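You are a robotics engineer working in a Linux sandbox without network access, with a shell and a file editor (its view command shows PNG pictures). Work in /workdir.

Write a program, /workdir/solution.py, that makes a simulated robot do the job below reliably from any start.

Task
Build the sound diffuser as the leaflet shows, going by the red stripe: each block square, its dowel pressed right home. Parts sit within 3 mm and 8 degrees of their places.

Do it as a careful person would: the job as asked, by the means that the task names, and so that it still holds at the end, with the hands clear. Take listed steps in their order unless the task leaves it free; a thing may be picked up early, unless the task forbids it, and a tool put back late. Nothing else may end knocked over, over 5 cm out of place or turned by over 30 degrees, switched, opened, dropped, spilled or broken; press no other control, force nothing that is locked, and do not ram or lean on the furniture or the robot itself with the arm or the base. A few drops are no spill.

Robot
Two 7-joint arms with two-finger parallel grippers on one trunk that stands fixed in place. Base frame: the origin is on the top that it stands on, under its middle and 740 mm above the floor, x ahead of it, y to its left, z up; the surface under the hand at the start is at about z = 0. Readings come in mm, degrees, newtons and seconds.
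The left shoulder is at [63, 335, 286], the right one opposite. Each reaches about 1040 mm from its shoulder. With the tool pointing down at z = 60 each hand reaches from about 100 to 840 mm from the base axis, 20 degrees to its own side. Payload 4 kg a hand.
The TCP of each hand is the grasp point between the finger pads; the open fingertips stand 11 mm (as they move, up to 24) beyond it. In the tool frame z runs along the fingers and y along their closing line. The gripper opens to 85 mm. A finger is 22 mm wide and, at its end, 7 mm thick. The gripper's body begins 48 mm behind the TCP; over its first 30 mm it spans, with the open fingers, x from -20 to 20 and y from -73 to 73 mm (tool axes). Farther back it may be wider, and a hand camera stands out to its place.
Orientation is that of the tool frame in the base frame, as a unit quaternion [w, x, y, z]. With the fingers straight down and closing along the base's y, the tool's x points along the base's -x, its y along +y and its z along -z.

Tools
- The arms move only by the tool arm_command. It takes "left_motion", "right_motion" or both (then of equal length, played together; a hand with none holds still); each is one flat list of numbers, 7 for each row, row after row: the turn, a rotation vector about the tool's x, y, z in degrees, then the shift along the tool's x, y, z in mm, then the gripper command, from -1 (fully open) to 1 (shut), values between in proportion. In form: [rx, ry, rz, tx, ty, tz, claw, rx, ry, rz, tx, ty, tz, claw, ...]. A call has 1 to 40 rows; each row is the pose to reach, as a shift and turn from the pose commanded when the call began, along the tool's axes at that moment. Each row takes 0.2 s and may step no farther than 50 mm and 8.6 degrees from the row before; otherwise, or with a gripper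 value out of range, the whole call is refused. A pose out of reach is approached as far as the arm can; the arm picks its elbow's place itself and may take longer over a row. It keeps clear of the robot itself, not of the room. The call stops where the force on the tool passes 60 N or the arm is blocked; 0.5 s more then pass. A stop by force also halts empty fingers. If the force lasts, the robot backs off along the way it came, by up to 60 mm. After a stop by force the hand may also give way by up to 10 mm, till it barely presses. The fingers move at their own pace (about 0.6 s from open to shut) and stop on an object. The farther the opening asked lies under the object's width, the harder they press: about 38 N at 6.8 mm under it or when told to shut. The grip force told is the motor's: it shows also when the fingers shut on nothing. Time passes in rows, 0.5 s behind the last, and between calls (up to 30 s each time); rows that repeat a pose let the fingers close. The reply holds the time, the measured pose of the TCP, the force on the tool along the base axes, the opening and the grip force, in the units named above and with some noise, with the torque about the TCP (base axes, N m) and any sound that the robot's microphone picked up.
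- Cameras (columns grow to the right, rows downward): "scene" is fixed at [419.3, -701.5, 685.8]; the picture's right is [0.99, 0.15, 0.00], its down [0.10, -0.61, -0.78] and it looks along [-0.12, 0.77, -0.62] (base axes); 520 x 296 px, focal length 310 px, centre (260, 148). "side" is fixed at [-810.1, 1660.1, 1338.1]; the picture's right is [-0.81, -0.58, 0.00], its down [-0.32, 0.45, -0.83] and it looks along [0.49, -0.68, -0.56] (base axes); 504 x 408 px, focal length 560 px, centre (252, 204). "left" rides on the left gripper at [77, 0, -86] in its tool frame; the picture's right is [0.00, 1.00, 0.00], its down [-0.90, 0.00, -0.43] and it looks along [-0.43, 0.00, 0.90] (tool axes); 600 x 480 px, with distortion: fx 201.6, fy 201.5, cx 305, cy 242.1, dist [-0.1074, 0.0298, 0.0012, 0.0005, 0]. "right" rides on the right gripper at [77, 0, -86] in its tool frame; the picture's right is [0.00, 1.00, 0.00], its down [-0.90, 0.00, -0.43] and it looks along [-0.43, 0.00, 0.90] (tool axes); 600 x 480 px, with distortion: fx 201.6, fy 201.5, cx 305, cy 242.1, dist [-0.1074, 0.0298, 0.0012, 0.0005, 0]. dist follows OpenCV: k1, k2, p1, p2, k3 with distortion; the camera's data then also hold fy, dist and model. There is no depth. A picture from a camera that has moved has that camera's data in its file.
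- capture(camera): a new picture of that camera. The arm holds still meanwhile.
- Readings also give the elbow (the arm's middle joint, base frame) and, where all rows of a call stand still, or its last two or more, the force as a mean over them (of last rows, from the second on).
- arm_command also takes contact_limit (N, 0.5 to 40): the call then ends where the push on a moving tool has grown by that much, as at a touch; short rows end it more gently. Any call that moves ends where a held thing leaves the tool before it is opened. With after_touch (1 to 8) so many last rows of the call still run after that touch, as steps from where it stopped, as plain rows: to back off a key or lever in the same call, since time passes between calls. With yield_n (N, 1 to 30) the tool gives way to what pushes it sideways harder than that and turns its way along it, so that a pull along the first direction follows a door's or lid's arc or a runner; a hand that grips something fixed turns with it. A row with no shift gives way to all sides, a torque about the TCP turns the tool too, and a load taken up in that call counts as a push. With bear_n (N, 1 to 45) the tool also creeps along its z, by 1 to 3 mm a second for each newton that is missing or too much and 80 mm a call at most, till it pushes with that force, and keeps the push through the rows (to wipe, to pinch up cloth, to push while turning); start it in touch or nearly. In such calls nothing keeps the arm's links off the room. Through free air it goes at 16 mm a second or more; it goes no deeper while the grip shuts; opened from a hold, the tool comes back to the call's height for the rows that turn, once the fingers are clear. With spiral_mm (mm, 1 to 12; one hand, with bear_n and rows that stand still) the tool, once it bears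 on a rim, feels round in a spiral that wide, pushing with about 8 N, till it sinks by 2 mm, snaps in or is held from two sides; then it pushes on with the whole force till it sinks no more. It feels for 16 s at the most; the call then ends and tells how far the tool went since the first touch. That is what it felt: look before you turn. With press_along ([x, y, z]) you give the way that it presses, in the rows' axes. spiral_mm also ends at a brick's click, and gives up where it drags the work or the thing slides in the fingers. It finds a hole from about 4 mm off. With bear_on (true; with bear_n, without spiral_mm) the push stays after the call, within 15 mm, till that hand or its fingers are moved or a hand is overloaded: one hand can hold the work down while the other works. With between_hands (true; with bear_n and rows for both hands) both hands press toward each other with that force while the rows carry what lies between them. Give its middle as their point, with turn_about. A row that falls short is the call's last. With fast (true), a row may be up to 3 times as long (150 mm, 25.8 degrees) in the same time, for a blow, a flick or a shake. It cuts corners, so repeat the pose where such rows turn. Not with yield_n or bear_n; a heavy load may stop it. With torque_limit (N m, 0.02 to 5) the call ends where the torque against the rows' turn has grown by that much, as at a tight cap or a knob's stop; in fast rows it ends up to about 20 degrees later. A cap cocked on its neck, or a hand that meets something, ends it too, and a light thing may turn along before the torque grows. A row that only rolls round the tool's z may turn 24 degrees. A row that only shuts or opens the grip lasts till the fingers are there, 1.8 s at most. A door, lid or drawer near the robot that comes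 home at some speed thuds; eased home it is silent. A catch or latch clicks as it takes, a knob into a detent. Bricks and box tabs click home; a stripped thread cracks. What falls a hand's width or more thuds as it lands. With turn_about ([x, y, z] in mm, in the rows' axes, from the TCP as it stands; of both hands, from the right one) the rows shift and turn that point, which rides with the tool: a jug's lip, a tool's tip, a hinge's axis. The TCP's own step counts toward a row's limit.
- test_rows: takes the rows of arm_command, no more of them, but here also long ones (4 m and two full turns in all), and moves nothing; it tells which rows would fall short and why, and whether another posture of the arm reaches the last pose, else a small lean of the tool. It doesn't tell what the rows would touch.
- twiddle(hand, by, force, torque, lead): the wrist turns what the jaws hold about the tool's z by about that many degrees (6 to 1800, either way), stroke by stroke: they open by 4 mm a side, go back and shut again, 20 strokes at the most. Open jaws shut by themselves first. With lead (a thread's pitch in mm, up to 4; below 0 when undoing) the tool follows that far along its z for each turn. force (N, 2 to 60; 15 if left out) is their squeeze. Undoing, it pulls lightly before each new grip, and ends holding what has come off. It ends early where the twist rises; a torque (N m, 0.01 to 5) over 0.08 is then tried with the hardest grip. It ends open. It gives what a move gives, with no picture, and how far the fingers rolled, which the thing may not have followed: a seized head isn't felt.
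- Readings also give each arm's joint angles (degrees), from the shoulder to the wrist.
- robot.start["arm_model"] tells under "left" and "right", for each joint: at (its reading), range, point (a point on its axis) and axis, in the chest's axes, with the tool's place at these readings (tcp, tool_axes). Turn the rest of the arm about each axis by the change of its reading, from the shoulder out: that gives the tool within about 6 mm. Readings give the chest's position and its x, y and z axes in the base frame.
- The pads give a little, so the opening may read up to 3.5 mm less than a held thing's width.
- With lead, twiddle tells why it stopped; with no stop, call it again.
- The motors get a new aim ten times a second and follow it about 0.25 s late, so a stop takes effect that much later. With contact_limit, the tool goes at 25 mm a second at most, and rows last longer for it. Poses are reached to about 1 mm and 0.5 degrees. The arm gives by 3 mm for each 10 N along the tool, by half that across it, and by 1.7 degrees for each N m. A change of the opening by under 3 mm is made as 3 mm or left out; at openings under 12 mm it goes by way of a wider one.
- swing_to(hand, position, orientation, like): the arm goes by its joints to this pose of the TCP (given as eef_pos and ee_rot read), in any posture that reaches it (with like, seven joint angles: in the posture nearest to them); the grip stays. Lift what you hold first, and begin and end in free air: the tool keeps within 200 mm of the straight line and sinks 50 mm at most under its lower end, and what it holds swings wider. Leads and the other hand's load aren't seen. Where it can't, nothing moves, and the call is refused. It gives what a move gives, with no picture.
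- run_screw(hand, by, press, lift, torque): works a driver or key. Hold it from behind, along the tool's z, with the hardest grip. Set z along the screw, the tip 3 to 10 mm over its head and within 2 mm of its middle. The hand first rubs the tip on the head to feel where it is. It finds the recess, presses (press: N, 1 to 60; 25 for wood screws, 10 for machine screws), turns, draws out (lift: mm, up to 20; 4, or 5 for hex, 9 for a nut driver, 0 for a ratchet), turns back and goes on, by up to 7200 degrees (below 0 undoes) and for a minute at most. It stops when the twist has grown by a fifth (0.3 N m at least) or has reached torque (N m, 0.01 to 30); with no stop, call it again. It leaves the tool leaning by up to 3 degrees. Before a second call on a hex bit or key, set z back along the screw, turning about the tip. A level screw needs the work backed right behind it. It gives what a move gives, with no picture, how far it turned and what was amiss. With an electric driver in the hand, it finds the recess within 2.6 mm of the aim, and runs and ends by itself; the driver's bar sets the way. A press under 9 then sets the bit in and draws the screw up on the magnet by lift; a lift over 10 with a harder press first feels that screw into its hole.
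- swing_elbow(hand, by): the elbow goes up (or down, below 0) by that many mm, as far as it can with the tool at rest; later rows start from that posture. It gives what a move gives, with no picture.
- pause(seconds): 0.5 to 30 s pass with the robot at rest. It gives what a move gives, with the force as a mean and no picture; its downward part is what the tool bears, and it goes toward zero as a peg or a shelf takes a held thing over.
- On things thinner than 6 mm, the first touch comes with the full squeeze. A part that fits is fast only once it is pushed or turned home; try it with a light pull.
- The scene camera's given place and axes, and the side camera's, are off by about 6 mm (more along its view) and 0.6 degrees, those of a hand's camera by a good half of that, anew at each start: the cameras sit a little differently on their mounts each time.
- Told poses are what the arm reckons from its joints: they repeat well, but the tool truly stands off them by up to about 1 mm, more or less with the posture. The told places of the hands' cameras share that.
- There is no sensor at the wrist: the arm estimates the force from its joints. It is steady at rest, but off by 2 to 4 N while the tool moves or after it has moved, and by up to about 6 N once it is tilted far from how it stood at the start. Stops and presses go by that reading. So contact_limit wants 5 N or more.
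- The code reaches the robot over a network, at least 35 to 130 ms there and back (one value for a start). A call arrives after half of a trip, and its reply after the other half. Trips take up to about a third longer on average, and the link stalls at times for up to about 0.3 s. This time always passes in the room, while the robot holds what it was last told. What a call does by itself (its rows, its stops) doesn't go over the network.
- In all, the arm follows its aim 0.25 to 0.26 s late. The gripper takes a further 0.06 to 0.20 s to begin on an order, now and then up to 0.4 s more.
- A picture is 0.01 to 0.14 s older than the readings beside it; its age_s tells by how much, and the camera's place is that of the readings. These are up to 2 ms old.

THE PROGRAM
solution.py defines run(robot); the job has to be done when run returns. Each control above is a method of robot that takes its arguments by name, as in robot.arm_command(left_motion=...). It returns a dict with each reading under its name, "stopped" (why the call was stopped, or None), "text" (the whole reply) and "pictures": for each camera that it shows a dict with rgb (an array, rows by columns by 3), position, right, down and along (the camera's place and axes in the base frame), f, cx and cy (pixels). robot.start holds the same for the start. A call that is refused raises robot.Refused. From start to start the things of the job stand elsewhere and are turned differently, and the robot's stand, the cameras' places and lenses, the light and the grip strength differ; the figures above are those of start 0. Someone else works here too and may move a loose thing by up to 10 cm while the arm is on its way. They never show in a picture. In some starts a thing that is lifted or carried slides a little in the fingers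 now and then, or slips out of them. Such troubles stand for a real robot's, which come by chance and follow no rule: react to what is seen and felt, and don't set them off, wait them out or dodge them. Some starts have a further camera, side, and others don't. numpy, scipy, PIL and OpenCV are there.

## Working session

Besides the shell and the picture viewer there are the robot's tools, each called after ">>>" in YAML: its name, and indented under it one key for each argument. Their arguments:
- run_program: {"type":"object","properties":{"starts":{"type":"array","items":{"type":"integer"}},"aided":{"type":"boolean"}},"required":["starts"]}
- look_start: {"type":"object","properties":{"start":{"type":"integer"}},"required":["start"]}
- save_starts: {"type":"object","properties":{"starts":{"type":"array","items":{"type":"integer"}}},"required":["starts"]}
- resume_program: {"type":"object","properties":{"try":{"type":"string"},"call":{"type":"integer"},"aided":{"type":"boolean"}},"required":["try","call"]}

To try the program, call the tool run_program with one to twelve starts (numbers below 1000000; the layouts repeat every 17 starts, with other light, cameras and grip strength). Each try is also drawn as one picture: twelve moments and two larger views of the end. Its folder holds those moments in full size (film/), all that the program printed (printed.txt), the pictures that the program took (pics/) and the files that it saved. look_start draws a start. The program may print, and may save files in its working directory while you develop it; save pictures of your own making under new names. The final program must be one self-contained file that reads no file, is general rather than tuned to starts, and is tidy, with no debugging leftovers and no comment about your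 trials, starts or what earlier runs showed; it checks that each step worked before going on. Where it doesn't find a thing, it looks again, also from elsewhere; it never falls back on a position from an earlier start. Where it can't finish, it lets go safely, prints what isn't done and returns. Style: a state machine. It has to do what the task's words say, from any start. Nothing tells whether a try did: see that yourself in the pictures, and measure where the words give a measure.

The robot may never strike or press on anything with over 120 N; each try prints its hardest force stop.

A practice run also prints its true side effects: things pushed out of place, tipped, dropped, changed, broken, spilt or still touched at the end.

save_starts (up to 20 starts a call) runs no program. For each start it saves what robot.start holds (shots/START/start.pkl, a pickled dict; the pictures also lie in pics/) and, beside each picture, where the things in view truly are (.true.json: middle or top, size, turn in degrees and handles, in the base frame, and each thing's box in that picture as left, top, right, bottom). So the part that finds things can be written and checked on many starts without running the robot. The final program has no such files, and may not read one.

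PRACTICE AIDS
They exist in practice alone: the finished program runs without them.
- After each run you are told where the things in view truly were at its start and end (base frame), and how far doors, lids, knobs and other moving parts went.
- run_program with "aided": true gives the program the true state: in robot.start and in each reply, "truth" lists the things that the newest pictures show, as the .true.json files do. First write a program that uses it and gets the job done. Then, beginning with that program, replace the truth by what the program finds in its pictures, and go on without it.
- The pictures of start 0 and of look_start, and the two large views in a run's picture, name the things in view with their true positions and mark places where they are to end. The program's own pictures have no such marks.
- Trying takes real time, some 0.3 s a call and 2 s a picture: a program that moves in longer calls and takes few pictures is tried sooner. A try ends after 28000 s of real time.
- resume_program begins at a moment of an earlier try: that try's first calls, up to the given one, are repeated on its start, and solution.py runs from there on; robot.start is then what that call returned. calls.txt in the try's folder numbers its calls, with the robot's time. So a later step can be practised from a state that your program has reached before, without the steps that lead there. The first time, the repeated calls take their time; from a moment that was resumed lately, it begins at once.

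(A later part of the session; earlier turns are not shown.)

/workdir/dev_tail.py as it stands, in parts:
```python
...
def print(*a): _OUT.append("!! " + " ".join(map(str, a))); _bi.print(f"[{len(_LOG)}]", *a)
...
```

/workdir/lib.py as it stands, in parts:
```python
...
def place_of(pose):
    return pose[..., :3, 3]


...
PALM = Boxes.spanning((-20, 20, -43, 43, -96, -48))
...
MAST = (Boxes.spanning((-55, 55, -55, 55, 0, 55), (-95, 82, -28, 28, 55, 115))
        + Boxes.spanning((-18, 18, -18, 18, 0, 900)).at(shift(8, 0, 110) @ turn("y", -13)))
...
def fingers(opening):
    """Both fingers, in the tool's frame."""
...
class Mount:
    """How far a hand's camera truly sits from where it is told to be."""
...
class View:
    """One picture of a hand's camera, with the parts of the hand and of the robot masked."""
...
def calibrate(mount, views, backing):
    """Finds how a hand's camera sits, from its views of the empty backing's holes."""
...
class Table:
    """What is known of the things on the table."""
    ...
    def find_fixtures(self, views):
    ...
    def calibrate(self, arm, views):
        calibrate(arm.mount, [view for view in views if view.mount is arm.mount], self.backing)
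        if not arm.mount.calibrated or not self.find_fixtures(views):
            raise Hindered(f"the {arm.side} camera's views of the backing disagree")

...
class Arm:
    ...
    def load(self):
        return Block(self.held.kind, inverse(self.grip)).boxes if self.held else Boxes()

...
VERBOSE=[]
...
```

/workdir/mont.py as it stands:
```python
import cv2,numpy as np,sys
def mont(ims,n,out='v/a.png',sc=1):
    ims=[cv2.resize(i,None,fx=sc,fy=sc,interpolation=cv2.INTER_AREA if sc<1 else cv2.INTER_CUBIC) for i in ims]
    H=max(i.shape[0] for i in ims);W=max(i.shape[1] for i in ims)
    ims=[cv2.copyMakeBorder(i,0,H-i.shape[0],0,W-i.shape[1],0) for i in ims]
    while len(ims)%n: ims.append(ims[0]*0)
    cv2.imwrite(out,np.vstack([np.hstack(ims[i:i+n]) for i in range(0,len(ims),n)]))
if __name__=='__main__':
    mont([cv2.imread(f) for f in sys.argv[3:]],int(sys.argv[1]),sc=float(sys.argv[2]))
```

```bash
cd /workdir; cat src/d_view.py
```

```text
# ---------------------------------------------------------------------------------- pictures

NOMINAL_MOUNT = shift(77, 0, -86) @ turn("y", -25.57) @ turn("z", 90)  # the camera on the tool
CAMERA_AXES = ("right", "down", "along")
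HIDDEN, OTHER, PALE, WOOD, RED, YELLOW, TEAL, ORANGE, BROWN = range(9)
COLOUR = {"short": YELLOW, "medium": TEAL, "long": ORANGE, "tall": BROWN}


def classify(rgb):
    """A colour label for each pixel, by the ratios between its channels less the picture's cast."""
    red, green, blue = np.moveaxis(np.log(rgb + 4), -1, 0)
    warm, yellow = red - green, green - blue
    grey = (np.abs(warm) < 0.12) & (np.abs(yellow) < 0.15) & (green > 4.3) & (green < 5.4)
    glaring = rgb[..., 0] > 245
    if grey.any():
        warm = warm - ~glaring * np.median(warm[grey])
        yellow = yellow - ~glaring * (np.median(yellow[grey]) - 0.035)
    rules = [(RED, warm - yellow > 0.5),
             (TEAL, (warm < -0.12) & (yellow < 0.3)),
             (YELLOW, (yellow > 0.42) & (yellow > warm + 0.27) & (warm > -0.1)),
             (ORANGE, (warm + 0.3 * red > 2.0) & (warm > yellow - 0.15)
              & ((warm > yellow + 0.05) | (warm > 0.6) | glaring)),
             (BROWN, (warm > 0.12) & (warm > yellow + np.minimum((red - 4.5) / 4, 0.03))
              & (red < 5.3)),
             (WOOD, np.where(glaring, yellow > 0.14, (yellow > 0.17) & (warm + yellow > 0.3))),
             (PALE, green > 3.8)]
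    return np.select([rule for _, rule in rules], [label for label, _ in rules],
                     OTHER).astype(np.uint8)


def sample(image, pixels):
    """The image's values at fractional pixels."""
    flat = pixels.reshape(-1, pixels.shape[-2], 2).astype(np.float32)
    parts = [cv2.remap(image, flat[i:i + 30000], None, cv2.INTER_LINEAR,
                       borderMode=cv2.BORDER_REPLICATE) for i in range(0, len(flat), 30000)]
    return np.concatenate(parts).reshape(pixels.shape[:-1] + image.shape[2:])


@dataclass
class Mount:
    """How far a hand's camera truly sits from where it is told to be."""
    error: np.ndarray = field(default_factory=lambda: np.eye(4))
    calibrated: bool = False


class View:
    """One picture of a hand's camera, with the parts of the hand and of the robot masked."""

    def __init__(self, picture, mount, hand, screens):
        self.mount, self.lens = mount, picture
        self.told_pose = frame(picture["position"], [picture[axis] for axis in CAMERA_AXES])
        self.tool = self.told_pose @ inverse(NOMINAL_MOUNT)
        self.rgb = cv2.GaussianBlur(np.asarray(picture["rgb"], np.float32), (0, 0), 0.7)
        self.size = np.array(self.rgb.shape[1::-1])
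        self.labels = classify(self.rgb)
        self.labels[self.covered_by(screens) & (self.labels < RED)] = HIDDEN
        self.labels[self.covered_by(hand.at(self.tool))] = HIDDEN
        self.labels[[0, -1]] = self.labels[:, [0, -1]] = HIDDEN

    @property
    def pose(self):
        return self.told_pose @ self.mount.error

    @property
    def eye(self):
        return place_of(self.pose)

    def project(self, points, pose=None):
        """Pixels (column, row) of points; those behind the camera fall far outside the picture."""
        pose, lens = self.pose if pose is None else pose, self.lens
        local = (points - place_of(pose)) @ pose[:3, :3]
        depth = np.maximum(local[..., 2], 0.35 * np.hypot(local[..., 0], local[..., 1]) + 1e-6)
        x, y = local[..., 0] / depth, local[..., 1] / depth
        k1, k2, p1, p2, k3 = lens.get("dist", np.zeros(5))
        rr = x * x + y * y
        radial = 1 + rr * (k1 + rr * (k2 + rr * k3))
        column = (x * radial + 2 * p1 * x * y + p2 * (rr + 2 * x * x)) * lens["f"]
        row = (y * radial + 2 * p2 * x * y + p1 * (rr + 2 * y * y)) * lens.get("fy", lens["f"])
        return np.stack([column + lens["cx"] - 0.5, row + lens["cy"] - 0.5], -1)

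    def covered_by(self, boxes):
        """The pixels that the boxes cover."""
        mask = np.zeros(self.rgb.shape[:2], np.uint8)
        corners = boxes.corners()
        edges = np.linspace(corners[:, BOX_EDGES[:, 0]], corners[:, BOX_EDGES[:, 1]], 5, axis=1)
        for points in edges.reshape(-1, 60, 3):
            ahead = points[unit(points - self.eye) @ self.pose[:3, 2] > 0.2]
            if len(ahead):
                outline = cv2.convexHull(np.rint(self.project(ahead)).astype(np.int32))
                cv2.fillConvexPoly(mask, outline, 1)
        return mask > 0

    def label_at(self, points, labels=None):
        pixels = np.clip(np.rint(self.project(points)), 0, self.size - 1).astype(int)
        return (self.labels if labels is None else labels)[pixels[..., 1], pixels[..., 0]]

    def shows(self, points, screens):
        """Whether each point is in the picture, clear of the fingers and of the given boxes."""
        toward_eye = points + 2.0 * unit(self.eye - points)
        return (self.label_at(points) != HIDDEN) & ~screens.hide(self.eye, toward_eye)

    def agreement(self, pattern, screens, steepness=-1.0):
        """The share of a pattern that shows its colours; not a number if little of it is in sight.

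        Level faces count only if seen with some steepness, as they glare at a shallow angle.
        """
        points = np.concatenate([points for points, *_ in pattern])
        right = np.concatenate([np.isin(self.label_at(points), colours)
                                for points, colours, *_ in pattern])
        seen = self.shows(points, screens) & (unit(self.eye - points)[:, 2] > steepness)
        return right[seen].mean() if seen.mean() > 0.4 else np.nan


# ---------------------------------------------------------------------------------- edges

@dataclass
class Edges:
    """Short pieces of a body's edges: middle, half extent, and the normals of the two faces."""
    points: np.ndarray
    extents: np.ndarray
    faces: np.ndarray

    @classmethod
    def of_lines(cls, lines, spacing):
        """From (start, end, normal, other normal) for each straight edge."""
        rows = []
        for start, end, *faces in np.array(lines, float):
            inset = 3.0 * unit(end - start)
            count = max(int(length(end - start) / spacing), 1)
            half = (end - start - 2 * inset) / (2 * count)
            rows += [(start + inset + (2 * i + 1) * half, half, faces) for i in range(count)]
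        return cls(*map(np.array, zip(*rows)))

    @classmethod
    def of_outline(cls, corners, normal, spacing):
        return cls.of_lines([(a, b, normal, -normal)
                             for a, b in zip(corners, np.roll(corners, 1, 0))], spacing)

    @classmethod
    def of_box(cls, half, spacing):
        return cls.of_lines([(CORNERS[a] * half, CORNERS[b] * half, *faces)
                             for a, b, faces in zip(*BOX_EDGES.T, BOX_EDGE_FACES)], spacing)

    def __add__(self, other):
        return Edges(np.r_[self.points, other.points], np.r_[self.extents, other.extents],
                     np.r_[self.faces, other.faces])

    def __getitem__(self, chosen):
        return Edges(self.points[chosen], self.extents[chosen], self.faces[chosen])

    def at(self, pose):
        rot = pose[:3, :3].T
        return Edges(apply(pose, self.points), self.extents @ rot, self.faces @ rot)

    def facing(self, eye):
        return (self.faces * unit(eye - self.points)[:, None]).sum(-1)

    def rounded_off(self, facing):
        """Where the edges seem to be, as they are not quite sharp."""
        shares = np.where(facing.min(1, keepdims=True) < 0, np.abs(facing[:, ::-1]), 1.0)
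        corner = self.faces.sum(1)
        seeming = unit((self.faces * shares[..., None]).sum(1)) * (length(corner)[:, None] > 1)
        return replace(self, points=self.points + EDGE_RADIUS * (seeming - corner))


def box_edges():
    """A box's edges as pairs of corners, with the faces to the left and right of each."""
    pairs, faces = [], []
    for a, b in itertools.combinations(range(8), 2):
        shared = CORNERS[a] == CORNERS[b]
        if shared.sum() == 2:
            left, right = np.diag(CORNERS[a])[shared]
            forward = np.cross(left, right) @ (CORNERS[b] - CORNERS[a]) > 0
            pairs.append((a, b) if forward else (b, a))
            faces.append((left, right))
    return np.array(pairs), np.array(faces)


BOX_EDGES, BOX_EDGE_FACES = box_edges()


def rectangle(x0, x1, y0, y1):
    return np.array([(x0, y0, 0), (x1, y0, 0), (x1, y1, 0), (x0, y1, 0)], float)


@dataclass
class Marks:
    """Points of a body as found in a view; each counts along one direction of the picture."""
    view: View
    points: np.ndarray
    pixels: np.ndarray
    directions: np.ndarray
    sought: int

    def __len__(self):
        return len(self.points)

    def misses(self, pose, camera=None):
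        seen_at = self.view.project(apply(pose, self.points), camera)
        return ((seen_at - self.pixels) * self.directions).sum(1)


def find_edges(view, edges, pose, screens, reach):
    """Looks for the visible edges within so many pixels of where the pose puts them."""
    facing = edges.at(pose).facing(view.eye)
    edges = edges.rounded_off(facing)
    placed = edges.at(pose)
    breadth = facing * WIDTH * view.lens["f"] / length(view.eye - placed.points)[:, None]
    sliver = ((breadth > 0.5) & (breadth < 2.5)).any(1)
    ends = view.project(placed.points[:, None] + [[-1], [1]] * placed.extents[:, None])
    along = (ends[:, 1] - ends[:, 0]) / 2
    keep = ((facing.max(1) > 0.1) & ~sliver & (length(along) > 0.5)
            & view.shows(placed.points, screens))
    pixels, along = view.project(placed.points[keep]), along[keep]
    across = unit(along[:, ::-1] * [1, -1])
    if not keep.any():
        return Marks(view, edges.points[keep], pixels, across, 0)
    steps = np.arange(-reach - 0.75, reach + 0.8, 0.25)
    lines = pixels[:, None] + np.linspace(-0.8, 0.8, 5)[:, None] * along[:, None]
    profile = sample(view.rgb, lines[:, :, None] + steps[:, None] * across[:, None, None]).mean(1)
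    slope, steps = length(profile[:, 4:] - profile[:, :-4]), steps[2:-2]
    slope = ndimage.gaussian_filter1d(slope, 1.2, axis=1, mode="nearest")
    before, peak, after, steps = slope[:, :-2], slope[:, 1:-1], slope[:, 2:], steps[1:-1]
    merit = np.where((peak >= before) & (peak > after), peak * np.exp(-(steps / reach) ** 2), 0)
    best = np.arange(len(merit)), merit.argmax(1)
    bend = np.minimum(before[best] - 2 * peak[best] + after[best], -1e-6)
    offset = steps[best[1]] + 0.125 * (before[best] - after[best]) / bend
    found = merit[best] > 2.5
    trust = np.minimum(merit[best] / 10, 1.0)
    return Marks(view, edges.points[keep][found], (pixels + offset[:, None] * across)[found],
                 (trust[:, None] * across)[found], len(found))


def fit_pose(marks, pose, leeway, expected=None):
    """The pose that best explains the marks; leeway is how far each of its six numbers may go."""
    expected = pose if expected is None else expected
    change = to_vector(inverse(expected) @ pose)
    marks = [m for m in marks if len(m)]
    for _ in range(6 if marks else 0):
        poses = expected @ from_vector(change + np.r_[np.zeros((1, 6)), 0.01 * np.eye(6)])
        misses = np.concatenate([((m.view.project(apply(poses, m.points)) - m.pixels)
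                                  * m.directions).sum(-1) for m in marks], 1)
        slopes = (misses[1:] - misses[0]) / 0.01
        weights = 1 / (0.5 ** 2 + misses[0] ** 2)
        prior = 1 / np.square(leeway)
        change -= np.linalg.solve((slopes * weights) @ slopes.T + np.diag(prior),
                                  (slopes * weights) @ misses[0] + prior * change)
    return expected @ from_vector(change)


def support(marks, pose):
    """The share of all that was sought which was found right where the pose puts it."""
    found = sum(np.sum(np.abs(m.misses(pose)) < 0.8) for m in marks)
    return found / (sum(m.sought for m in marks) + 2)


# ---------------------------------------------------------------------------------- the map

CELL = 4.0
MAP_X, MAP_Y = np.arange(-60, 740, CELL), np.arange(-820, 820, CELL)
MAP_POINTS = np.stack(np.meshgrid(MAP_X, MAP_Y, [0.0], indexing="ij"), -1)[:, :, 0]
MAP_SHAPE = MAP_POINTS.shape[:2]


def map_cells(points):
    cells = np.rint((points[..., :2] - [MAP_X[0], MAP_Y[0]]) / CELL).astype(int)
    return tuple(np.moveaxis(np.clip(cells, 0, np.array(MAP_SHAPE) - 1), -1, 0))


class Overhead:
    """Several views laid onto level planes over the table."""

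    def __init__(self, views):
        self.views, self.planes = views, {}

    def labels(self, height):
        if height not in self.planes:
            points = MAP_POINTS + height * UP
            self.planes[height] = np.array([view.label_at(points) for view in self.views])
        return self.planes[height]

    def share(self, height, colours):
        """For each cell, the share of the views that show one of the colours there."""
        labels = self.labels(height)
        seen = (labels != HIDDEN).sum(0) + 0.3
        return (np.isin(labels, colours).sum(0) / seen).astype(np.float32)

    def match(self, pattern, yaws):
        """The best pose for a pattern of (level points, colours, weight), and its score."""
        border = 80
        layers = [(points, np.pad(cv2.blur(self.share(points[0, 2], colours), (2, 2)), border)
                   * np.float32(weight / len(points))) for points, colours, weight in pattern]
        best = -1.0, None
        for yaw in yaws:
            score = np.zeros(MAP_SHAPE, np.float32)
            for points, layer in layers:
                cells = np.rint(apply(turn("z", yaw), points) / CELL + 0.5).astype(int)
                for i, j, _ in cells + border:
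                    score += layer[i:i + len(MAP_X), j:j + len(MAP_Y)]
            if score.max() > best[0]:
                place = MAP_POINTS.reshape(-1, 3)[score.argmax()]
                best = score.max(), shift(*place) @ turn("z", yaw)
        return best[1], best[0] / sum(weight for *_, weight in pattern)


def placed(pattern, pose):
    return [(apply(pose, points), *rest) for points, *rest in pattern]


def grid(xs, ys, z=0.0):
    return np.array(list(itertools.product(xs, ys, [z])), float)
```

```bash
cd /workdir && sed -n 1,235p src/e_things.py; sed -n 335,412p src/e_things.py
```

```text
# ---------------------------------------------------------------------------------- the leaflet

SHEET = turn("x", 90 - LEAFLET_LEAN)  # the printed face in the leaflet's frame, y up its slope
PRINT = (OTHER, WOOD, RED, YELLOW, TEAL, ORANGE, BROWN)
# For some heights up the sheet: where it is blank, and where its pictures are.
SHEET_PATTERN = {
    45: ((-206, -106, 48, 57, 196, 204), (-170, -140, -65, -35, -5, 70, 110, 150, 181)),
    75: ((-200, -120, -100, 52, 57, 196, 204), (-165, -140, -60, -25, 10, 70, 110, 181)),
    112: ((-180, -120, -90, 30, 55, 196, 204), (-28, -8, 70, 100, 150, 181)),
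    152: ((-180, -120, -60, 0, 60, 110, 190), ()),
    195: ((-204, -101, 110), (-175, -150, -125, 150, 170)),
}


def leaflet_boxes(pose):
    """The sheet, its foot and its strut."""
    side = LEAFLET_HALF_WIDTH
    return (Boxes.spanning((-side, side, 0, LEAFLET_SLOPE, -6, 0)).at(SHEET)
            + Boxes.spanning((-side, side, 2, LEAFLET_DEPTH, 0, 5),
                             (-135, 135, 80, LEAFLET_DEPTH - 10, 0, 130))).at(pose)


def leaflet_pattern():
    pattern = []
    for height, (blank, printed) in SHEET_PATTERN.items():
        for xs, colours in ((blank, (PALE,)), (printed, PRINT)):
            if xs:
                pattern.append((apply(SHEET, grid(xs, [height])).round(3), colours, len(xs)))
    return pattern


def leaflet_agreement(view, pose, screens):
    """How often the sheet's blank places look lighter than its printed ones, if in sight."""
    pattern, lights = placed(leaflet_pattern(), pose), []
    for wanted in ((PALE,), PRINT):
        points = np.concatenate([points for points, colours, _ in pattern if colours == wanted])
        seen = view.shows(points, screens)
        if seen.mean() < 0.4:
            return np.nan
        lights.append(sample(view.rgb, view.project(points[seen]))[:, 2] + 10)
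    return np.mean(lights[0][:, None] > 1.15 * lights[1])


def find_leaflet(overhead):
    pose, score = overhead.match(leaflet_pattern(), np.arange(-150, -29, 2))
    if score < 0.62:
        return None
    side = LEAFLET_HALF_WIDTH
    edges = (Edges.of_outline(rectangle(-side, side, 7, LEAFLET_SLOPE), UP, 20)
             + Edges.of_outline(rectangle(64, 188, 19, 122), UP, 8)).at(SHEET)
    for reach in (5, 3):
        marks = [find_edges(view, edges, pose, Boxes(), reach) for view in overhead.views]
        pose = fit_pose(marks, pose, (8, 8, 0.01, 0.01, 0.01, 2))
    return pose


# ---------------------------------------------------------------------------------- the blocks

@dataclass(eq=False)
class Block:
    """A block's frame lies in the middle of its body; the dowel points along -z."""
    kind: str
    pose: np.ndarray
    views: list = field(default_factory=list)
    times_shifted: int = 0
    times_pressed: int = 0

    @property
    def half(self):
        return np.array([WIDTH, WIDTH, HEIGHT[self.kind]]) / 2

    @property
    def body(self):
        return Boxes(self.pose[None], self.half[None])

    @property
    def boxes(self):
        r, foot = DOWEL_RADIUS, -self.half[2]
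        return self.body + Boxes.spanning((-r, r, -r, r, foot - DOWEL_LENGTH, foot)).at(self.pose)

    @property
    def inner_points(self):
        return apply(self.pose, LATTICE * (self.half - 7))

    @property
    def pattern(self):
        """How the block may look: light and shade can make orange and brown alike."""
        colour, alike_colours = COLOUR[self.kind], (ORANGE, BROWN)
        return [(self.inner_points, alike_colours if colour in alike_colours else (colour,))]


def bodies(blocks):
    return sum((block.body for block in blocks), Boxes())


class Silhouette:
    """Rates a block's poses by how much of its colour, and how little else, they cover."""

    def __init__(self, view, block, screens):
        self.view, self.half, labels = view, block.half, view.labels
        around = place_of(block.pose) + CORNERS * (block.half[2] + 25)
        pixels = view.project(around)
        self.origin = np.clip(pixels.min(0), 0, view.size - 2).astype(int)
        end = np.clip(pixels.max(0), self.origin + 2, view.size).astype(int)
        worth = np.where(labels >= YELLOW, -0.3, -1.0)
        own = labels == COLOUR[block.kind]
        worth[own] = np.where(view.covered_by(screens)[own], 0.0, 1.0)
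        in_front = screens.crossings(view.eye, block.body.grown(-8.0).corners()[0]).any(1)
        worth[(labels == HIDDEN) | view.covered_by(screens[in_front])] = 0.0
        worth = worth[self.origin[1]:end[1], self.origin[0]:end[0]].astype(np.float32)
        self.running_sum = np.cumsum(cv2.GaussianBlur(worth, (0, 0), 1.0), 1)
        toward = unit(view.eye - place_of(block.pose))
        a = unit(np.cross(toward, [0.6, 0.8, 0.01]))
        patch = view.project(place_of(block.pose) + np.array([0 * a, a, np.cross(toward, a)]))
        usual_area = (WIDTH + 2 * HEIGHT[block.kind]) * WIDTH / 2
        self.scale = 1 / max(abs(np.linalg.det(patch[1:] - patch[0])) * usual_area, 1.0)

    def rate(self, poses):
        """For each pose the worth of the pixels in its outline, summed along that outline."""
        corners = self.view.project(apply(poses, CORNERS * self.half)) - self.origin
        eye = ((self.view.eye - place_of(poses))[:, None] @ poses[:, :3, :3])[:, 0]
        facing = (np.einsum("efk,nk->nef", BOX_EDGE_FACES, eye)
                  > np.abs(BOX_EDGE_FACES) @ self.half)
        sense = facing[..., 1] * 1.0 - facing[..., 0]
        pose, edge = np.nonzero(sense)
        start = corners[pose, BOX_EDGES[edge, 0]].astype(np.float32)
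        run = corners[pose, BOX_EDGES[edge, 1]].astype(np.float32) - start
        rise = sense[pose, edge] * run[:, 1] * self.scale
        steps = (np.arange(10, dtype=np.float32)[:, None] + 0.5) / 10
        pixels = (start - np.float32([0.5, 0]))[:, None] + steps * run[:, None]
        return np.bincount(pose, sample(self.running_sum, pixels).mean(1) * rise, len(poses))


def climb(rate, poses, spread, rounds, rng, tries=24):
    """Random hill climbing from several poses at once, keeping fewer of them as it goes."""
    for _ in range(rounds):
        steps = rng.normal(size=(len(poses), tries, 6)) * spread
        steps *= rng.random((len(poses), tries, 6)) < 0.6
        steps[:, 0] = 0
        trials = poses[:, None] @ from_vector(steps)
        scores = rate(trials.reshape(-1, 4, 4)).reshape(len(poses), tries)
        order = np.argsort(-scores.max(1))[:max(int(0.75 * len(poses)), 6)]
        poses = trials[order, scores.argmax(1)[order]]
        spread = np.multiply(spread, 0.15 ** (1 / rounds))
    return poses[0]


def rating(block, views, screens):
    """A function that rates poses of the block by its silhouettes."""
    silhouettes = [Silhouette(view, block, screens) for view in views]

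    def rate(poses):
        lowest = poses[:, 2, 3] - np.abs(poses[:, 2, :3]) @ block.half
        return np.mean([s.rate(poses) for s in silhouettes], 0) - 0.02 * np.maximum(-2 - lowest, 0)

    return rate


def search_block(block, screens, rng):
    """The pose of a block whose place is roughly known."""
    rate = rating(block, block.views, screens)
    starts = [turn("z", yaw) for yaw in range(0, 90, 22)]
    starts += [turn("z", yaw) @ turn("x", 90) for yaw in range(0, 180, 15)]
    starts += [turn("z", yaw) @ turn("x", 42) @ turn("z", roll)
               for yaw in range(0, 360, 30) for roll in (0, 45)]
    poses = shift(*place_of(block.pose)) @ np.array(starts)
    best = climb(rate, poses, (6, 6, 7, 10, 10, 14), 12, rng)
    if block.kind == "short":
        others = [best @ turn("x", 90), best @ turn("y", 90)]
    else:
        others = [best @ turn("z", 30), best @ turn("z", -30)]
    return climb(rate, np.array(2 * [best, *others]), (2, 2, 2, 4, 4, 6), 10, rng)


def fit_edges(edges, pose, views, screens, leeway, reaches=(3.5, 2.5, 1.5)):
    """How well the edges fit near a pose, and the pose at which they fit best."""
    expected = pose
    for reach in reaches:
        marks = [find_edges(view, edges, pose, screens, reach) for view in views]
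        pose = fit_pose(marks, pose, leeway, expected)
    return support(marks, pose), pose


def refine_block(block, pose, views, screens):
    return fit_edges(Edges.of_box(block.half, 7), pose, views, screens, (4, 4, 4, 6, 6, 6))


def refine_seated_block(block, home, view, screens):
    """Fits a block that can only lean and turn about its dowel."""
    body = shift(z=block.half[2] + DOWEL_LENGTH / 2)
    fit, dowel = fit_edges(Edges.of_box(block.half, 7).at(body), home @ inverse(body), [view],
                           screens, (0.3, 0.3, 0.5, 2, 2, 4), (5, 3.5, 2.5, 1.5))
    return fit, dowel @ body


def find_grip(view, kind, grip):
    """The tool's pose in the frame of the block it holds, which can only slide between the pads."""
    view = View(view.lens, view.mount, PALM.at(shift(z=-6)), Boxes())
    block = Block(kind, view.tool @ inverse(grip))
    pads = fingers(WIDTH - 3).at(view.tool)
    tip, sides = -block.half[2] - DOWEL_LENGTH, (DOWEL_RADIUS, -DOWEL_RADIUS)
    dowel_end = [((x, -5, tip), (x, 5, tip), (np.sign(x), 0, 0), -UP) for x in sides]
    edges = Edges.of_box(block.half, 5) + Edges.of_lines(dowel_end, 2)
    rate = rating(block, [view], pads)

    def fitted(pose):
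        for reach in (4.0, 2.5, 1.5, 1.5):
            marks = find_edges(view, edges, pose, pads + Block(kind, pose).body.grown(-0.5), reach)
            pose = fit_pose([marks], pose, (10, 0.7, 10, 0.5, 10, 0.5), block.pose)
        found = np.exp(-(marks.misses(pose) / 0.6) ** 2) @ length(marks.directions)
        slide = length(to_vector(inverse(block.pose) @ pose))
        return found - marks.sought / 2 + 20 * rate(pose[None])[0] - np.sqrt(slide), pose

    steps, pivoted = np.arange(-22, 23, 2.0), turn("y", np.arange(-36, 37, 4)) @ inverse(grip)
    slid = view.tool @ shift(steps[:, None], 0, steps).reshape(-1, 4, 4) @ pivoted[:, None]
    guesses = [*view.tool @ pivoted] + [poses[rate(poses).argmax()] for poses in slid]
    _, pose = max(map(fitted, guesses), key=lambda fit: fit[0])
    note("grip", _, to_vector(inverse(block.pose) @ pose))
    return inverse(pose) @ view.tool


def dowel_evidence(block, pose, screens):
    """Above zero if the views show a dowel where the pose has it, below zero if they show none."""
    axis = apply(pose, np.outer(-block.half[2] - np.array([2.0, 5.0, 8.0, 11.0]), UP))
    screens = screens + block.body.grown(1.0)
    evidence = 0.0
    for view in block.views:
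        aside = 2.3 * DOWEL_RADIUS * unit(np.cross(pose[:3, 2], view.eye - axis))
        points = np.array([axis, axis + aside, axis - aside])
        seen = view.shows(points.reshape(-1, 3), screens).reshape(3, -1).all(0)
        middle, left, right = np.log(sample(view.rgb, view.project(points)) + 10)
        contrast = np.minimum(length(middle - left), length(middle - right))
        labels = view.label_at(points)
        on_block = block.body.hide(view.eye, axis + 30 * unit(axis - view.eye))
        on_wood = (labels[1:] == WOOD).any(0)

def find_holes(view, pose, cells, screens, reach):
    """The middles of the backing's open holes, within so many mm of where the pose puts them."""
    steps = np.arange(-reach - 7, reach + 7.1, 0.5)
    patch = grid(steps, steps).reshape(len(steps), len(steps), 3)
    points, pixels, sought = [], [], 0
    for hole in (HOLES[cell] for cell in cells):
        rim = apply(pose, hole + rectangle(-6, 6, -6, 6))
        if not view.shows(rim, screens).all() or unit(view.eye - rim[0])[2] < 0.55:
            continue
        sought += 2
        light = sample(view.rgb, view.project(apply(pose, hole + patch)))[..., 0]
        dark = 1 - light / max(np.percentile(light, 65), 1.0)
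        spot = cv2.GaussianBlur(dark, (0, 0), 4) - cv2.GaussianBlur(dark, (0, 0), 10)
        middle = patch.reshape(-1, 3)[np.argmax(spot * (length(patch) <= reach))]
        radius = length(patch - middle)
        ring = dark[(radius > 7.5) & (radius < 9)]
        depth = dark[radius < 2].mean() - np.median(ring)
        if depth < 0.25 or np.ptp(ring) > 0.6 * depth:
            continue
        weight = np.clip((dark - np.median(ring)) / depth - 0.25, 0, 0.35) * (radius < 7.5)
        middle = (patch * weight[..., None]).sum((0, 1)) / weight.sum()
        points += [hole, hole]
        pixels += 2 * [view.project(apply(pose, (hole + middle)[None]))[0]]
    return Marks(view, np.reshape(points, (-1, 3)), np.reshape(pixels, (-1, 2)),
                 np.tile(1.5 * np.eye(2), (len(points) // 2, 1)), sought)


def backing_marks(view, pose, filled, screens, reach):
    """The holes and the edges of the backing and of its blocks, as found in a view."""
    (x, y, _), (a, b) = BACKING_HALF, STRIPE_HALF
    edges = (Edges.of_outline(rectangle(-x, x, -y, y), UP, 20)
             + Edges.of_outline(rectangle(-a, a, STRIPE_Y - b, STRIPE_Y + b), UP, 20))
    for block in seated_blocks(np.eye(4), filled):
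        top = Edges.of_box(block.half, 18)
        edges += top[top.points[:, 2] > block.half[2] - 1].at(block.pose)
    screens = screens + bodies(seated_blocks(pose, filled))
    pixels = reach * view.lens["f"] / length(view.eye - place_of(pose))
    return [find_holes(view, pose, [cell for cell in PLAN if cell not in filled], screens, reach),
            find_edges(view, edges, pose, screens, max(pixels, 1.5))]


def refine_backing(views, pose, filled, screens):
    """How well the backing fits near a pose (not a number if hidden), and where it fits best."""
    expected = shift(z=BOARD_TOP - pose[2, 3]) @ pose
    for reach in (7.0, 4.0, 2.0):
        marks = [m for view in views for m in backing_marks(view, pose, filled, screens, reach)]
        if sum(m.sought for m in marks) < 10:
            return np.nan, expected
        pose = fit_pose(marks, pose, (3, 3, 0.3, 0.001, 0.001, 2), expected)
    note("backing", support(marks, pose), [(len(m), m.sought) for m in marks[:2]], place_of(pose), yaw_of(pose))
    return support(marks, pose), pose


def calibrate(mount, views, backing):
    """Finds how a hand's camera sits, from its views of the empty backing's holes."""

    def unpack(numbers):
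        return from_vector(numbers[:6]), backing @ shift(*numbers[6:9]) @ turn("z", numbers[9])

    def misses(numbers):
        error, pose = unpack(numbers)
        seen = [m.misses(pose, m.view.told_pose @ error) / 0.6 for m in marks]
        height = (pose[2, 3] - BOARD_TOP) / 0.3
        return np.concatenate(seen + [numbers[:6] / (3, 3, 3, 0.35, 0.35, 0.35), [height]])

    numbers, pose = np.zeros(10), backing
    for reach in (14.0, 7.0, 4.0):
        marks = [find_holes(view, pose, PLAN, Boxes(), reach) for view in views]
        marks = [m for m in marks if len(m) >= 8]
        numbers = least_squares(misses, numbers, loss="cauchy", f_scale=reach / 3).x
        mount.error, pose = unpack(numbers)
    mount.calibrated = sum(np.median(np.abs(m.misses(pose))) < 0.9 for m in marks) >= 3
    note("mount", numbers, [(len(m)//2, round(float(np.median(np.abs(m.misses(pose)))),2)) for m in marks])
    if not mount.calibrated:
        mount.error = np.eye(4)
```

```bash
cd /workdir && cat > t_115.py <<'E'
from dev import *
lib.VERBOSE.append(1)
D='runs/019_start115'
calls=[l.split() for l in open(D+'/calls.txt')]
caps=[int(c[0]) for c in calls if len(c)>3 and c[3]=='capture']
fs=dict(zip(caps,sorted((f for f in glob.glob(D+'/pics/*.png') if '/000_' not in f),key=lambda f:int(os.path.basename(f).split('_')[0]))))
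M={'left':Mount(),'right':Mount()}
def view(n,o=85):
    f=fs[n];p=json.load(open(f[:-3]+'json'));p['rgb']=cv2.imread(f)[...,::-1]
    return View(p,M['left' if 'left' in f else 'right'],fingers(o)+PALM,MAST)
if __name__=='__main__':
    views=[view(n) for n in caps[:14]]
    t=Table();t.find_fixtures(views[:8])
    for s in M:
        calibrate(M[s],[v for v in views if v.mount is M[s]],t.backing);t.find_fixtures(views)
    pickle.dump({s:M[s].error for s in M},open('m115.pkl','wb'))
    for n in caps:
        if 200<n<368: v=view(n);print(n,os.path.basename(fs[n]),place_of(v.tool),100*v.tool[:3,2],100*v.tool[2,0])
E
python3 t_115.py; cat src/i_plan.py
```

```text
      rough backing [300.  44.   0.] -63.00 0.67
      backing 0.39 [(4, 20), (29, 48)] [300.7  39.9  19.6] -64.90
      mount [ 3.   7.8 -5.5  0.  -0.2 -0.  -0.2  1.6  0.5  0.4] [(10, 0.11), (10, 0.1), (10, 0.08), (10, 0.1), (10, 0.08)]
      rough backing [304.  40.   0.] -63.00 0.90
      backing 0.64 [(20, 20), (48, 48)] [302.   40.7  20.3] -64.46
      mount [ 1.3 -2.  -1.1  0.1 -0.  -0.3  0.3  0.1 -0.2 -0.1] [(10, 0.07), (10, 0.06), (10, 0.04), (10, 0.06), (10, 0.07)]
      rough backing [304.  40.   0.] -63.00 0.92
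      backing 0.99 [(20, 20), (48, 48)] [302.2  40.6  20.1] -64.52
204 241_left.png [331.  -18.  150.8] [  -0.2   -0.4 -100. ] 0.26221657664801834
207 244_left.png [295.8 282.1 176.1] [-25.5  -0.7 -96.7] -25.52211934603928
212 250_left.png [276.7 281.1 144.7] [-25.8   0.4 -96.6] -25.82322988049898
215 253_left.png [331.7  70.1 232.5] [-11.6  23.9 -96.4] -26.538952498547214
218 256_left.png [332.1  72.  178.7] [-11.6  23.1 -96.6] -25.86261156038197
224 263_left.png [331.4  75.5 187.4] [-12.6  23.4 -96.4] -26.580309640111725
227 266_left.png [330.1  70.9 174.5] [-17.2  35.1 -92.1] -39.059833400189376
233 273_left.png [326.2  73.3 183.7] [-17.7  34.8 -92.1] -39.02609212087769
236 276_left.png [329.   70.2 173.3] [-21.7  42.9 -87.7] -48.037303531736534
245 286_left.png [320.6  72.5 156.6] [-23.1  43.1 -87.2] -48.92166344280369
252 294_right.png [441.4 214.9 110.6] [ -1.1  -7.1 -99.7] 0.530849294915206
257 299_right.png [440.9 209.4 197. ] [ -0.6  -6.4 -99.8] 0.045866719189925964
260 302_right.png [313.4 301.  109.8] [  -0.5    0.2 -100. ] 0.3545293489785805
266 308_right.png [313.8 301.7 107.9] [   0.1   -0.1 -100. ] -0.0893056544340531
272 315_left.png [421.4 365.  103.5] [-60.6 -35.5 -71.2] 70.23118497033487
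277 320_left.png [378.6 339.8  90.2] [-61.3 -35.8 -70.4] 71.03750018414624
281 324_left.png [250.2  -7.3 227.5] [ 63.9  32.6 -69.7] -71.7245239402175
284 328_left.png [250.2  -6.5 207.7] [ 60.8  30.5 -73.3] -67.98301243254998
291 335_left.png [252.8  -2.3 156.6] [ 62.   28.3 -73.1] -68.10381128505524
300 344_left.png [254.6  -4.6 156.2] [ 62.   28.3 -73.2] -68.02913986495022
305 350_right.png [ 374.8 -281.7  208.9] [  -0.1   -0.2 -100. ] -0.1623389036561076
310 355_right.png [ 374.2 -282.4  174.7] [  -0.1    0.6 -100. ] 0.6271270418922983
314 359_right.png [247.   38.9 284.1] [  -0.3    0.1 -100. ] 0.2192656066058763
317 362_right.png [247.   38.  260.8] [  -0.8    0.7 -100. ] 1.020082389561838
325 371_right.png [246.9  38.8 189.2] [  -0.3    0.4 -100. ] 0.46458904132951767
330 376_left.png [479.7 347.8  97.8] [  -0.2    1.6 -100. ] 0.21181255389957557
335 381_left.png [479.5 349.4  68. ] [   0.3    1.  -100. ] -0.3443028940895555
338 384_left.png [484.8 270.   81.7] [  -1.     1.7 -100. ] -0.9399767577017231
344 391_left.png [484.5 269.5  92.2] [  -1.1    0.8 -100. ] -0.12307258684079886
349 396_left.png [538.  362.3  84. ] [-36.4 -60.7 -70.7] 70.74213655949009
354 401_left.png [512.5 319.4  70.7] [-36.3 -61.  -70.4] 70.97219102311347
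358 405_left.png [327.3  31.8 287. ] [ 61.7  32.  -71.9] -69.5443180848056
361 408_left.png [327.6  31.7 234.1] [ 62.4  32.6 -71.1] -70.34865712009868
367 415_left.png [327.6  32.8 258.6] [ 61.7  35.3 -70.4] -71.04948144251219
# ---------------------------------------------------------------------------------- grips

QUARTER_TURNS = turn("z", np.arange(0, 360, 90))
PAD_MIDDLE = 12.0  # behind the fingertip
OFFSETS = (0, 5, 10, 15, 20)


@dataclass
class Grips:
    """Poses of the tool in a block's frame, and the width that the fingers close on."""
    poses: np.ndarray
    costs: np.ndarray
    width: float = WIDTH


def body_grips(holds, offsets):
    """Grips across a block for each (lean from its axis, height of the pads' middle, cost).

    The offsets move the pads toward the hand, which keeps them off what the block lies on.
    """
    poses, costs = [], []
    for lean, height, cost in holds:
        for side, offset in itertools.product((1, -1), offsets) if lean % 180 else [(1, 0)]:
            poses.append(shift(side * offset, 0, height) @ turn("y", side * lean) @ DOWN
                         @ shift(z=PAD_MIDDLE - fingertip(WIDTH)))
            costs.append(cost + (offset / 9) ** 2)
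    return Grips((QUARTER_TURNS[:, None] @ np.array(poses)).reshape(-1, 4, 4), np.tile(costs, 4))


def seating_hold(kind, lean, depth):
    """The fingers reach only so deep, as a block's neighbours are at least 30 mm lower."""
    sine, cosine = np.sin(np.radians(lean)), np.cos(np.radians(lean))
    return (lean, HEIGHT[kind] / 2 - depth + FINGER_HALF_WIDTH * sine + PAD_MIDDLE * cosine,
            (24 - depth) / 4 + 0.6 * (lean / 30) ** 2)


def doubt(kind, grips):
    """How badly the block's tilt shows in each grip: the camera has to see one of its sides."""
    aside = length(place_of(grips.poses @ NOMINAL_MOUNT)[:, :2])
    return HEIGHT[kind] / 300 * np.maximum(60 - aside, 0)


def seating_grips(kind, leans=range(0, 91, 15), depths=(24, 18), offsets=OFFSETS):
    holds = [seating_hold(kind, lean, depth) for lean in leans for depth in depths]
    grips = body_grips(holds, offsets)
    doubts = doubt(kind, grips)
    return replace(grips, costs=np.where(doubts <= 6, grips.costs + doubts, np.inf))


def shifting_grips(kind, offsets=OFFSETS):
    heights = (HEIGHT[kind] / 2 - 10) * np.linspace(-1, 1, 3 if HEIGHT[kind] < 90 else 5)
    grips = body_grips([(lean, height, abs(height) / 30 + abs(lean - 90) / 60)
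                        for lean in range(0, 181, 15) for height in heights], offsets)
    return replace(grips, costs=grips.costs + doubt(kind, grips) / 6)


def dowel_grips(kind):
    width = 2 * DOWEL_RADIUS
    tip = fingertip(width)
    poses = [turn("z", roll) @ shift(side * (lean - 135) / 7, 0, -HEIGHT[kind] / 2 - 2.5)
             @ turn("y", side * lean) @ DOWN @ shift(-side * FINGER_HALF_WIDTH, 0, -tip)
             for roll in range(0, 360, 15) for lean in range(90, 151, 15) for side in (1, -1)]
    return Grips(np.array(poses), np.zeros(len(poses)), width)


def lean_cost(tools):
    lean = np.degrees(np.arccos(np.clip(-tools[..., 2, 2], -1, 1)))
    return np.where(lean < 80, 1.2 * (lean / 45) ** 2, np.inf)


# ---------------------------------------------------------------------------------- planning

STAND_OFF, LIFT, TUG_LENGTH = 70.0, 35.0, 45.0
APPROACH_PLAY, RELEASE_PLAY = np.array([22.0, 10.0]), 12.0  # openings beyond the gripped width
WAY_LEFT = np.array([1, 0.7, 0.4, 0.15, 0])  # the points at which a straight way is checked


@dataclass
class Goals:
    """Straight ways by which a block may reach a goal, and for each the cell, if it is a seat."""
    ways: np.ndarray
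    costs: np.ndarray
    cells: list

    @classmethod
    def from_above(cls, poses, costs, cells, height):
        poses = (np.reshape(poses, (-1, 1, 4, 4)) @ QUARTER_TURNS).reshape(-1, 1, 4, 4)
        return cls(shift(z=height * WAY_LEFT) @ poses, np.repeat(costs, 4),
                   [cell for cell in cells for _ in QUARTER_TURNS])


@dataclass
class Placing:
    joints: np.ndarray  # where the straight way begins
    goal: np.ndarray
    cell: tuple


@dataclass
class Job:
    """One block's move, and the grips and goals from which it was chosen."""
    arm: Arm
    block: Block
    grips: Grips
    goals: Goals
    cost: float
    grip: np.ndarray
    opening: float
    joints: np.ndarray  # at the stand-off
    placing: Placing


def cheapest(jobs):
    return min(filter(None, jobs), key=lambda job: job.cost, default=None)


class Planner:
    def __init__(self, table, arms):
        self.table, self.arms = table, arms
        self.setbacks = []  # poses of the tool at which something went wrong
        self.awkward = []  # poses from which a block had to be shifted

    def other(self, arm):
        return self.arms[arm is self.arms[0]]

    def space(self, arm, without=(), other_at_rest=True):
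        other = self.other(arm)
        other_arm = other.boxes(other.rest if other_at_rest else other.joints)
        return Space(arm.kinematics, self.table.boxes(without) + other_arm, self.table.ground)

    def setback_cost(self, tools):
        return sum(3.0 * ((length(place_of(tools) - place_of(pose)) < 25)
                          & ((tools[:, :3, :3] * pose[:3, :3]).sum((1, 2)) > 2.95))
                   for pose in self.setbacks)

    def picks(self, arm, block, tools, costs, width):
        """Ways to grip at these poses: the pose's index, the joints, the cost and the opening."""
        space, around, shut = self.space(arm), self.space(arm, [block]), hand_shape(width)
        costs = costs + lean_cost(tools) + self.setback_cost(tools)
        usable = np.flatnonzero(np.isfinite(costs))
        approach = tools[usable, None] @ shift(z=-STAND_OFF * WAY_LEFT)
        lift = shift(z=LIFT * np.array([0, 0.5, 1])) @ tools[usable, None]
        by_play = np.array([gap_cost(space.least_gaps(approach, hand_shape(width + play)))
                            for play in APPROACH_PLAY])
        costs = costs[usable] + by_play.min(0)
        clear = np.isfinite(costs)
        costs[clear] += gap_cost(around.least_gaps(lift[clear], shut)) / 2
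        ways = np.concatenate([approach[:, [0, -1]], lift[:, -1:]], 1)
        way, joints, costs = space.postures(ways, costs, shut)
        return usable[way], joints, costs, width + APPROACH_PLAY[by_play.argmin(0)[way]]

    def placings(self, arm, block, grips, goals, width):
        """Ways to take a block to a goal: the grip's index, the goal's, the joints and the cost."""
        space, shut = self.space(arm, [block]), hand_shape(width)
        ways = (goals.ways @ grips[:, None, None]).reshape((-1,) + goals.ways.shape[1:])
        costs = (np.tile(goals.costs, len(grips)) + lean_cost(ways[:, -1]) / 4
                 + self.setback_cost(ways[:, -1]))
        usable = np.flatnonzero(np.isfinite(costs))
        gaps = np.minimum(space.least_gaps(ways[usable], hand_shape(width + RELEASE_PLAY)),
                          space.hand_gaps(ways[usable, -1], shut))
        way, joints, costs = space.postures(ways[usable, ::2], costs[usable] + gap_cost(gaps), shut)
        return *np.divmod(usable[way], max(len(goals.cells), 1)), joints, costs

    def placing(self, arm, goals):
        """The best way to set down what the arm holds, or None."""
        _, goal, joints, costs = self.placings(arm, arm.held, arm.grip[None], goals, WIDTH)
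        if not len(costs):
            return None
        best = np.argmin(costs + swing_time(arm.joints, joints) / 3)
        return Placing(joints[best], goals.ways[goal[best], -1], goals.cells[goal[best]])

    def job(self, arm, block, grips, goals):
        """The best way for an arm to pick a block and bring it to one of the goals, or None."""
        if not goals.cells or self.lying_on(block):
            return None
        grip, joints, costs, openings = self.picks(arm, block, block.pose @ grips.poses,
                                                   grips.costs, grips.width)
        travel, other = swing_time(arm.joints, joints), self.other(arm)
        costs += (travel + swing_time(other.joints, other.rest)) / 8 + np.minimum(travel, 1.0)
        ranked = np.array(list(dict.fromkeys(grip[np.argsort(costs)])))
        best = None
        for batch in (ranked[i:i + 12] for i in range(0, len(ranked), 12)):
            if best and best.cost < costs[grip == batch[0]].min() + goals.costs.min() + 1:
                break
            held, goal, ends, end_costs = self.placings(arm, block, grips.poses[batch], goals,
                                                        grips.width)
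            totals = costs[:, None] + end_costs + swing_time(joints[:, None], ends) / 5
            totals[grip[:, None] != batch[held]] = np.inf
            if totals.size:
                i, j = np.unravel_index(totals.argmin(), totals.shape)
                placing = Placing(ends[j], goals.ways[goal[j], -1], goals.cells[goal[j]])
                best = cheapest([best, Job(arm, block, grips, goals, totals[i, j],
                                           grips.poses[grip[i]], openings[i], joints[i], placing)])
        return best

    def best_job(self, block, grips, goals):
        return cheapest(self.job(arm, block, grips, goals) for arm in self.arms)

    def loose_near(self, boxes, gap, apart_from):
        """The loose blocks that come closer than the gap to any of the boxes."""
        return [block for block in self.table.loose
                if block is not apart_from and block.boxes.gap_to(boxes) < gap]

    def lying_on(self, block):
        raised = block.body.grown(-4.0).at(shift(z=20))
        return [other for other in self.loose_near(raised, 0.0, block)
                if other.pose[2, 3] > block.pose[2, 3] + 10]

    def in_the_way(self, cell, block):
        """The loose blocks that lie where this one would go down into a cell."""
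        side = WIDTH / 2
        shaft = Boxes.spanning((-side, side, -side, side, 0, 200)).at(shift(*HOLES[cell]))
        return self.loose_near(shaft.at(self.table.backing), 3.0, block)

    def ease(self, block, poses, grips, goals=None):
        """What it would cost to pick the block, and take it to a goal, from each of the poses."""
        others = [other for other in self.table.loose if other is not block]
        later = Planner(replace(self.table, loose=others), self.arms)
        tools = (poses[:, None] @ grips.poses).reshape(-1, 4, 4)
        ease = np.full(len(poses), 30.0)
        for arm in self.arms:
            onward = np.full(len(grips.poses), 12.0)
            if goals and goals.cells:
                grip, _, _, costs = self.placings(arm, block, grips.poses, goals, grips.width)
                np.minimum.at(onward, grip, costs)
            costs = np.tile(grips.costs + onward, len(poses))
            tool, _, costs, _ = later.picks(arm, block, tools, costs, grips.width)
            np.minimum.at(ease, tool // len(grips.poses), costs)
        return ease + sum(8.0 * (length(place_of(poses) - place_of(pose)) < 25)
                          * (poses[:, :3, 2] @ pose[:3, 2] > 0.95) for pose in self.awkward)

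    def seats(self, block, cells):
        cells = [cell for cell in cells if not self.in_the_way(cell, block)]
        highest = max([HEIGHT[PLAN[cell]] for cell in self.table.filled], default=10.0)
        return Goals.from_above([seat(self.table.backing, cell) for cell in cells],
                                np.zeros(len(cells)), cells, highest + DOWEL_LENGTH + SWING_GAP + 4)

    def resting_places(self, block, slant=0.0, away_from=None):
        """Bare places for a block: lying, ready to be seated, or on its top, ready to be laid."""
        lying = shift(z=WIDTH / 2) @ turn("z", np.arange(0, 360, 30)) @ turn("y", 90)
        on_top = shift(z=block.half[2]) @ turn("z", np.arange(0, 90, 30)) @ turn("y", 180)
        shape = Block(block.kind, np.eye(4)).boxes
        space = self.space(self.arms[0], [block])

        def best(count, attitudes, *next_move):
            poses = (shift(*self.table.spots.T)[:, None] @ attitudes).reshape(-1, 4, 4)
            room = space.hand_gaps(shift(z=14) @ poses, shape.grown(10.0))
            under = self.table.ground[map_cells(apply(poses, CORNERS * block.half))]
            poses = poses[(room > 2) & (np.ptp(under, axis=1) == 0)]
            if away_from is not None:
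                poses = poses[length(place_of(poses) - away_from) > 170]
            costs = (self.ease(block, poses, *next_move) + np.maximum(180 - poses[:, 0, 3], 0) / 30
                     + length(place_of(poses) - place_of(block.pose)) / 400)
            order = np.argsort(costs)[:count]
            return poses[order], costs[order]

        poses, costs = best(24, lying, seating_grips(block.kind, [45, 60], [24], [5]),
                            self.seats(block, self.table.open_cells(block.kind)))
        rise = -shape.at(turn("y", 90 - slant)).corners()[..., 2].min() - WIDTH / 2
        others, other_costs = best(6, on_top, body_grips([(135, -5, 2.0)], [5]))
        poses = np.r_[shift(z=rise) @ poses @ turn("y", -slant), others]
        return Goals.from_above(poses, np.r_[costs, other_costs], len(poses) * [None], 50.0)

    def tugs(self, block):
        """Ways along the table by which a block can be drawn out of a tight corner."""
        directions = turn("z", np.arange(0, 360, 15))[:, :3, 0]
        slides = TUG_LENGTH * directions[:, None] * (1 - WAY_LEFT)[:, None]
        ways = shift(*np.moveaxis(slides, -1, 0)) @ block.pose
        core = Block(block.kind, np.eye(4)).body.grown(-5.0)
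        gaps = self.space(self.arms[0], [block]).hand_gaps(ways, core)
        ways = ways[gaps.min(1) > np.minimum(gaps[:, 0], 4.0) - 1]
        to_spots = length(place_of(ways[:, -1:]) - self.table.spots).min(1, initial=500)
        costs = self.ease(block, ways[:, -1], shifting_grips(block.kind, [0, 10])) + to_spots / 100
        best = np.argsort(costs)[:4]
        return Goals(ways[best], costs[best], len(best) * [None])

    def next_seating(self, kind):
        """The easiest job out of the best way to share a kind's open cells among its blocks."""
        blocks, cells = self.table.loose_of(kind), self.table.open_cells(kind)
        grips = seating_grips(kind)
        jobs = {(block, cell): self.best_job(block, grips, self.seats(block, [cell]))
                for block in blocks for cell in cells}
        shares = [[jobs[pair] for pair in zip(blocks, order) if jobs[pair]]
                  for order in itertools.permutations(cells)]
        best = min(shares, key=lambda share: (-len(share), sum(job.cost for job in share)))
        return cheapest(best)

    def next_shifting(self, kind):
        """A job that moves a block elsewhere, for when none of the kind can be seated yet."""
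        blocks, cells = self.table.loose_of(kind), self.table.open_cells(kind)
        shifts = [(other, place_of(self.table.backing)) for cell in cells
                  for other in self.in_the_way(cell, None)]
        shifts += [(other, place_of(block.pose)) for block in blocks
                   for other in self.lying_on(block)]
        shifts += [(block, None) for block in blocks]
        crowded = blocks + seated_blocks(self.table.backing, cells)
        shifts += [(other, place_of(block.pose)) for gap in (20, 70, 160) for block in crowded
                   for other in self.loose_near(block.body, gap, block)]
        for block, away_from in sorted(shifts, key=lambda shifted: shifted[0].times_shifted // 3):
            self.awkward.append(block.pose)
            places = self.resting_places(block, away_from=away_from)
            job = (self.best_job(block, shifting_grips(block.kind), places)
                   or self.best_job(block, dowel_grips(block.kind), self.tugs(block)))
            if job:
                return job
        return None

    def reach(self, arm, ways, costs, shape, without=()):
        """The cheapest of some straight ways of the tool: its cost, its index and the joints."""
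        space = self.space(arm, without)
        costs = costs + gap_cost(space.least_gaps(ways, shape)) + self.setback_cost(ways[:, -1])
        way, joints, costs = space.postures(ways, costs, shape)
        costs = costs + swing_time(arm.joints, joints) / 4
        return min(zip(costs, way, joints), key=lambda each: each[0], default=(np.inf, None, None))

    def way_out(self, arm):
        """The pose in free air to which the tool can draw straight up or, if empty, back."""
        space, steps = self.space(arm, other_at_rest=False), np.arange(0.0, 160.0, 12.0)
        up, back = shift(z=steps) @ arm.pose, arm.pose @ shift(z=-steps)
        ways = np.array([up] if arm.held else [up, back])
        gaps = space.hand_gaps(ways, arm.shape)
        strains = space.strains(np.tile(arm.joints, (len(ways), 1)), ways, arm.shape)
        faults = np.cumsum((gaps < min(gaps[0, 0], TIGHT_GAP) - 1) | np.isinf(strains), 1)
        merit = np.minimum(gaps, SWING_GAP + 2) - steps / 25 - 50 * faults - 500 * (steps < LIFT)
        return ways.reshape(-1, 4, 4)[merit.argmax()]
```

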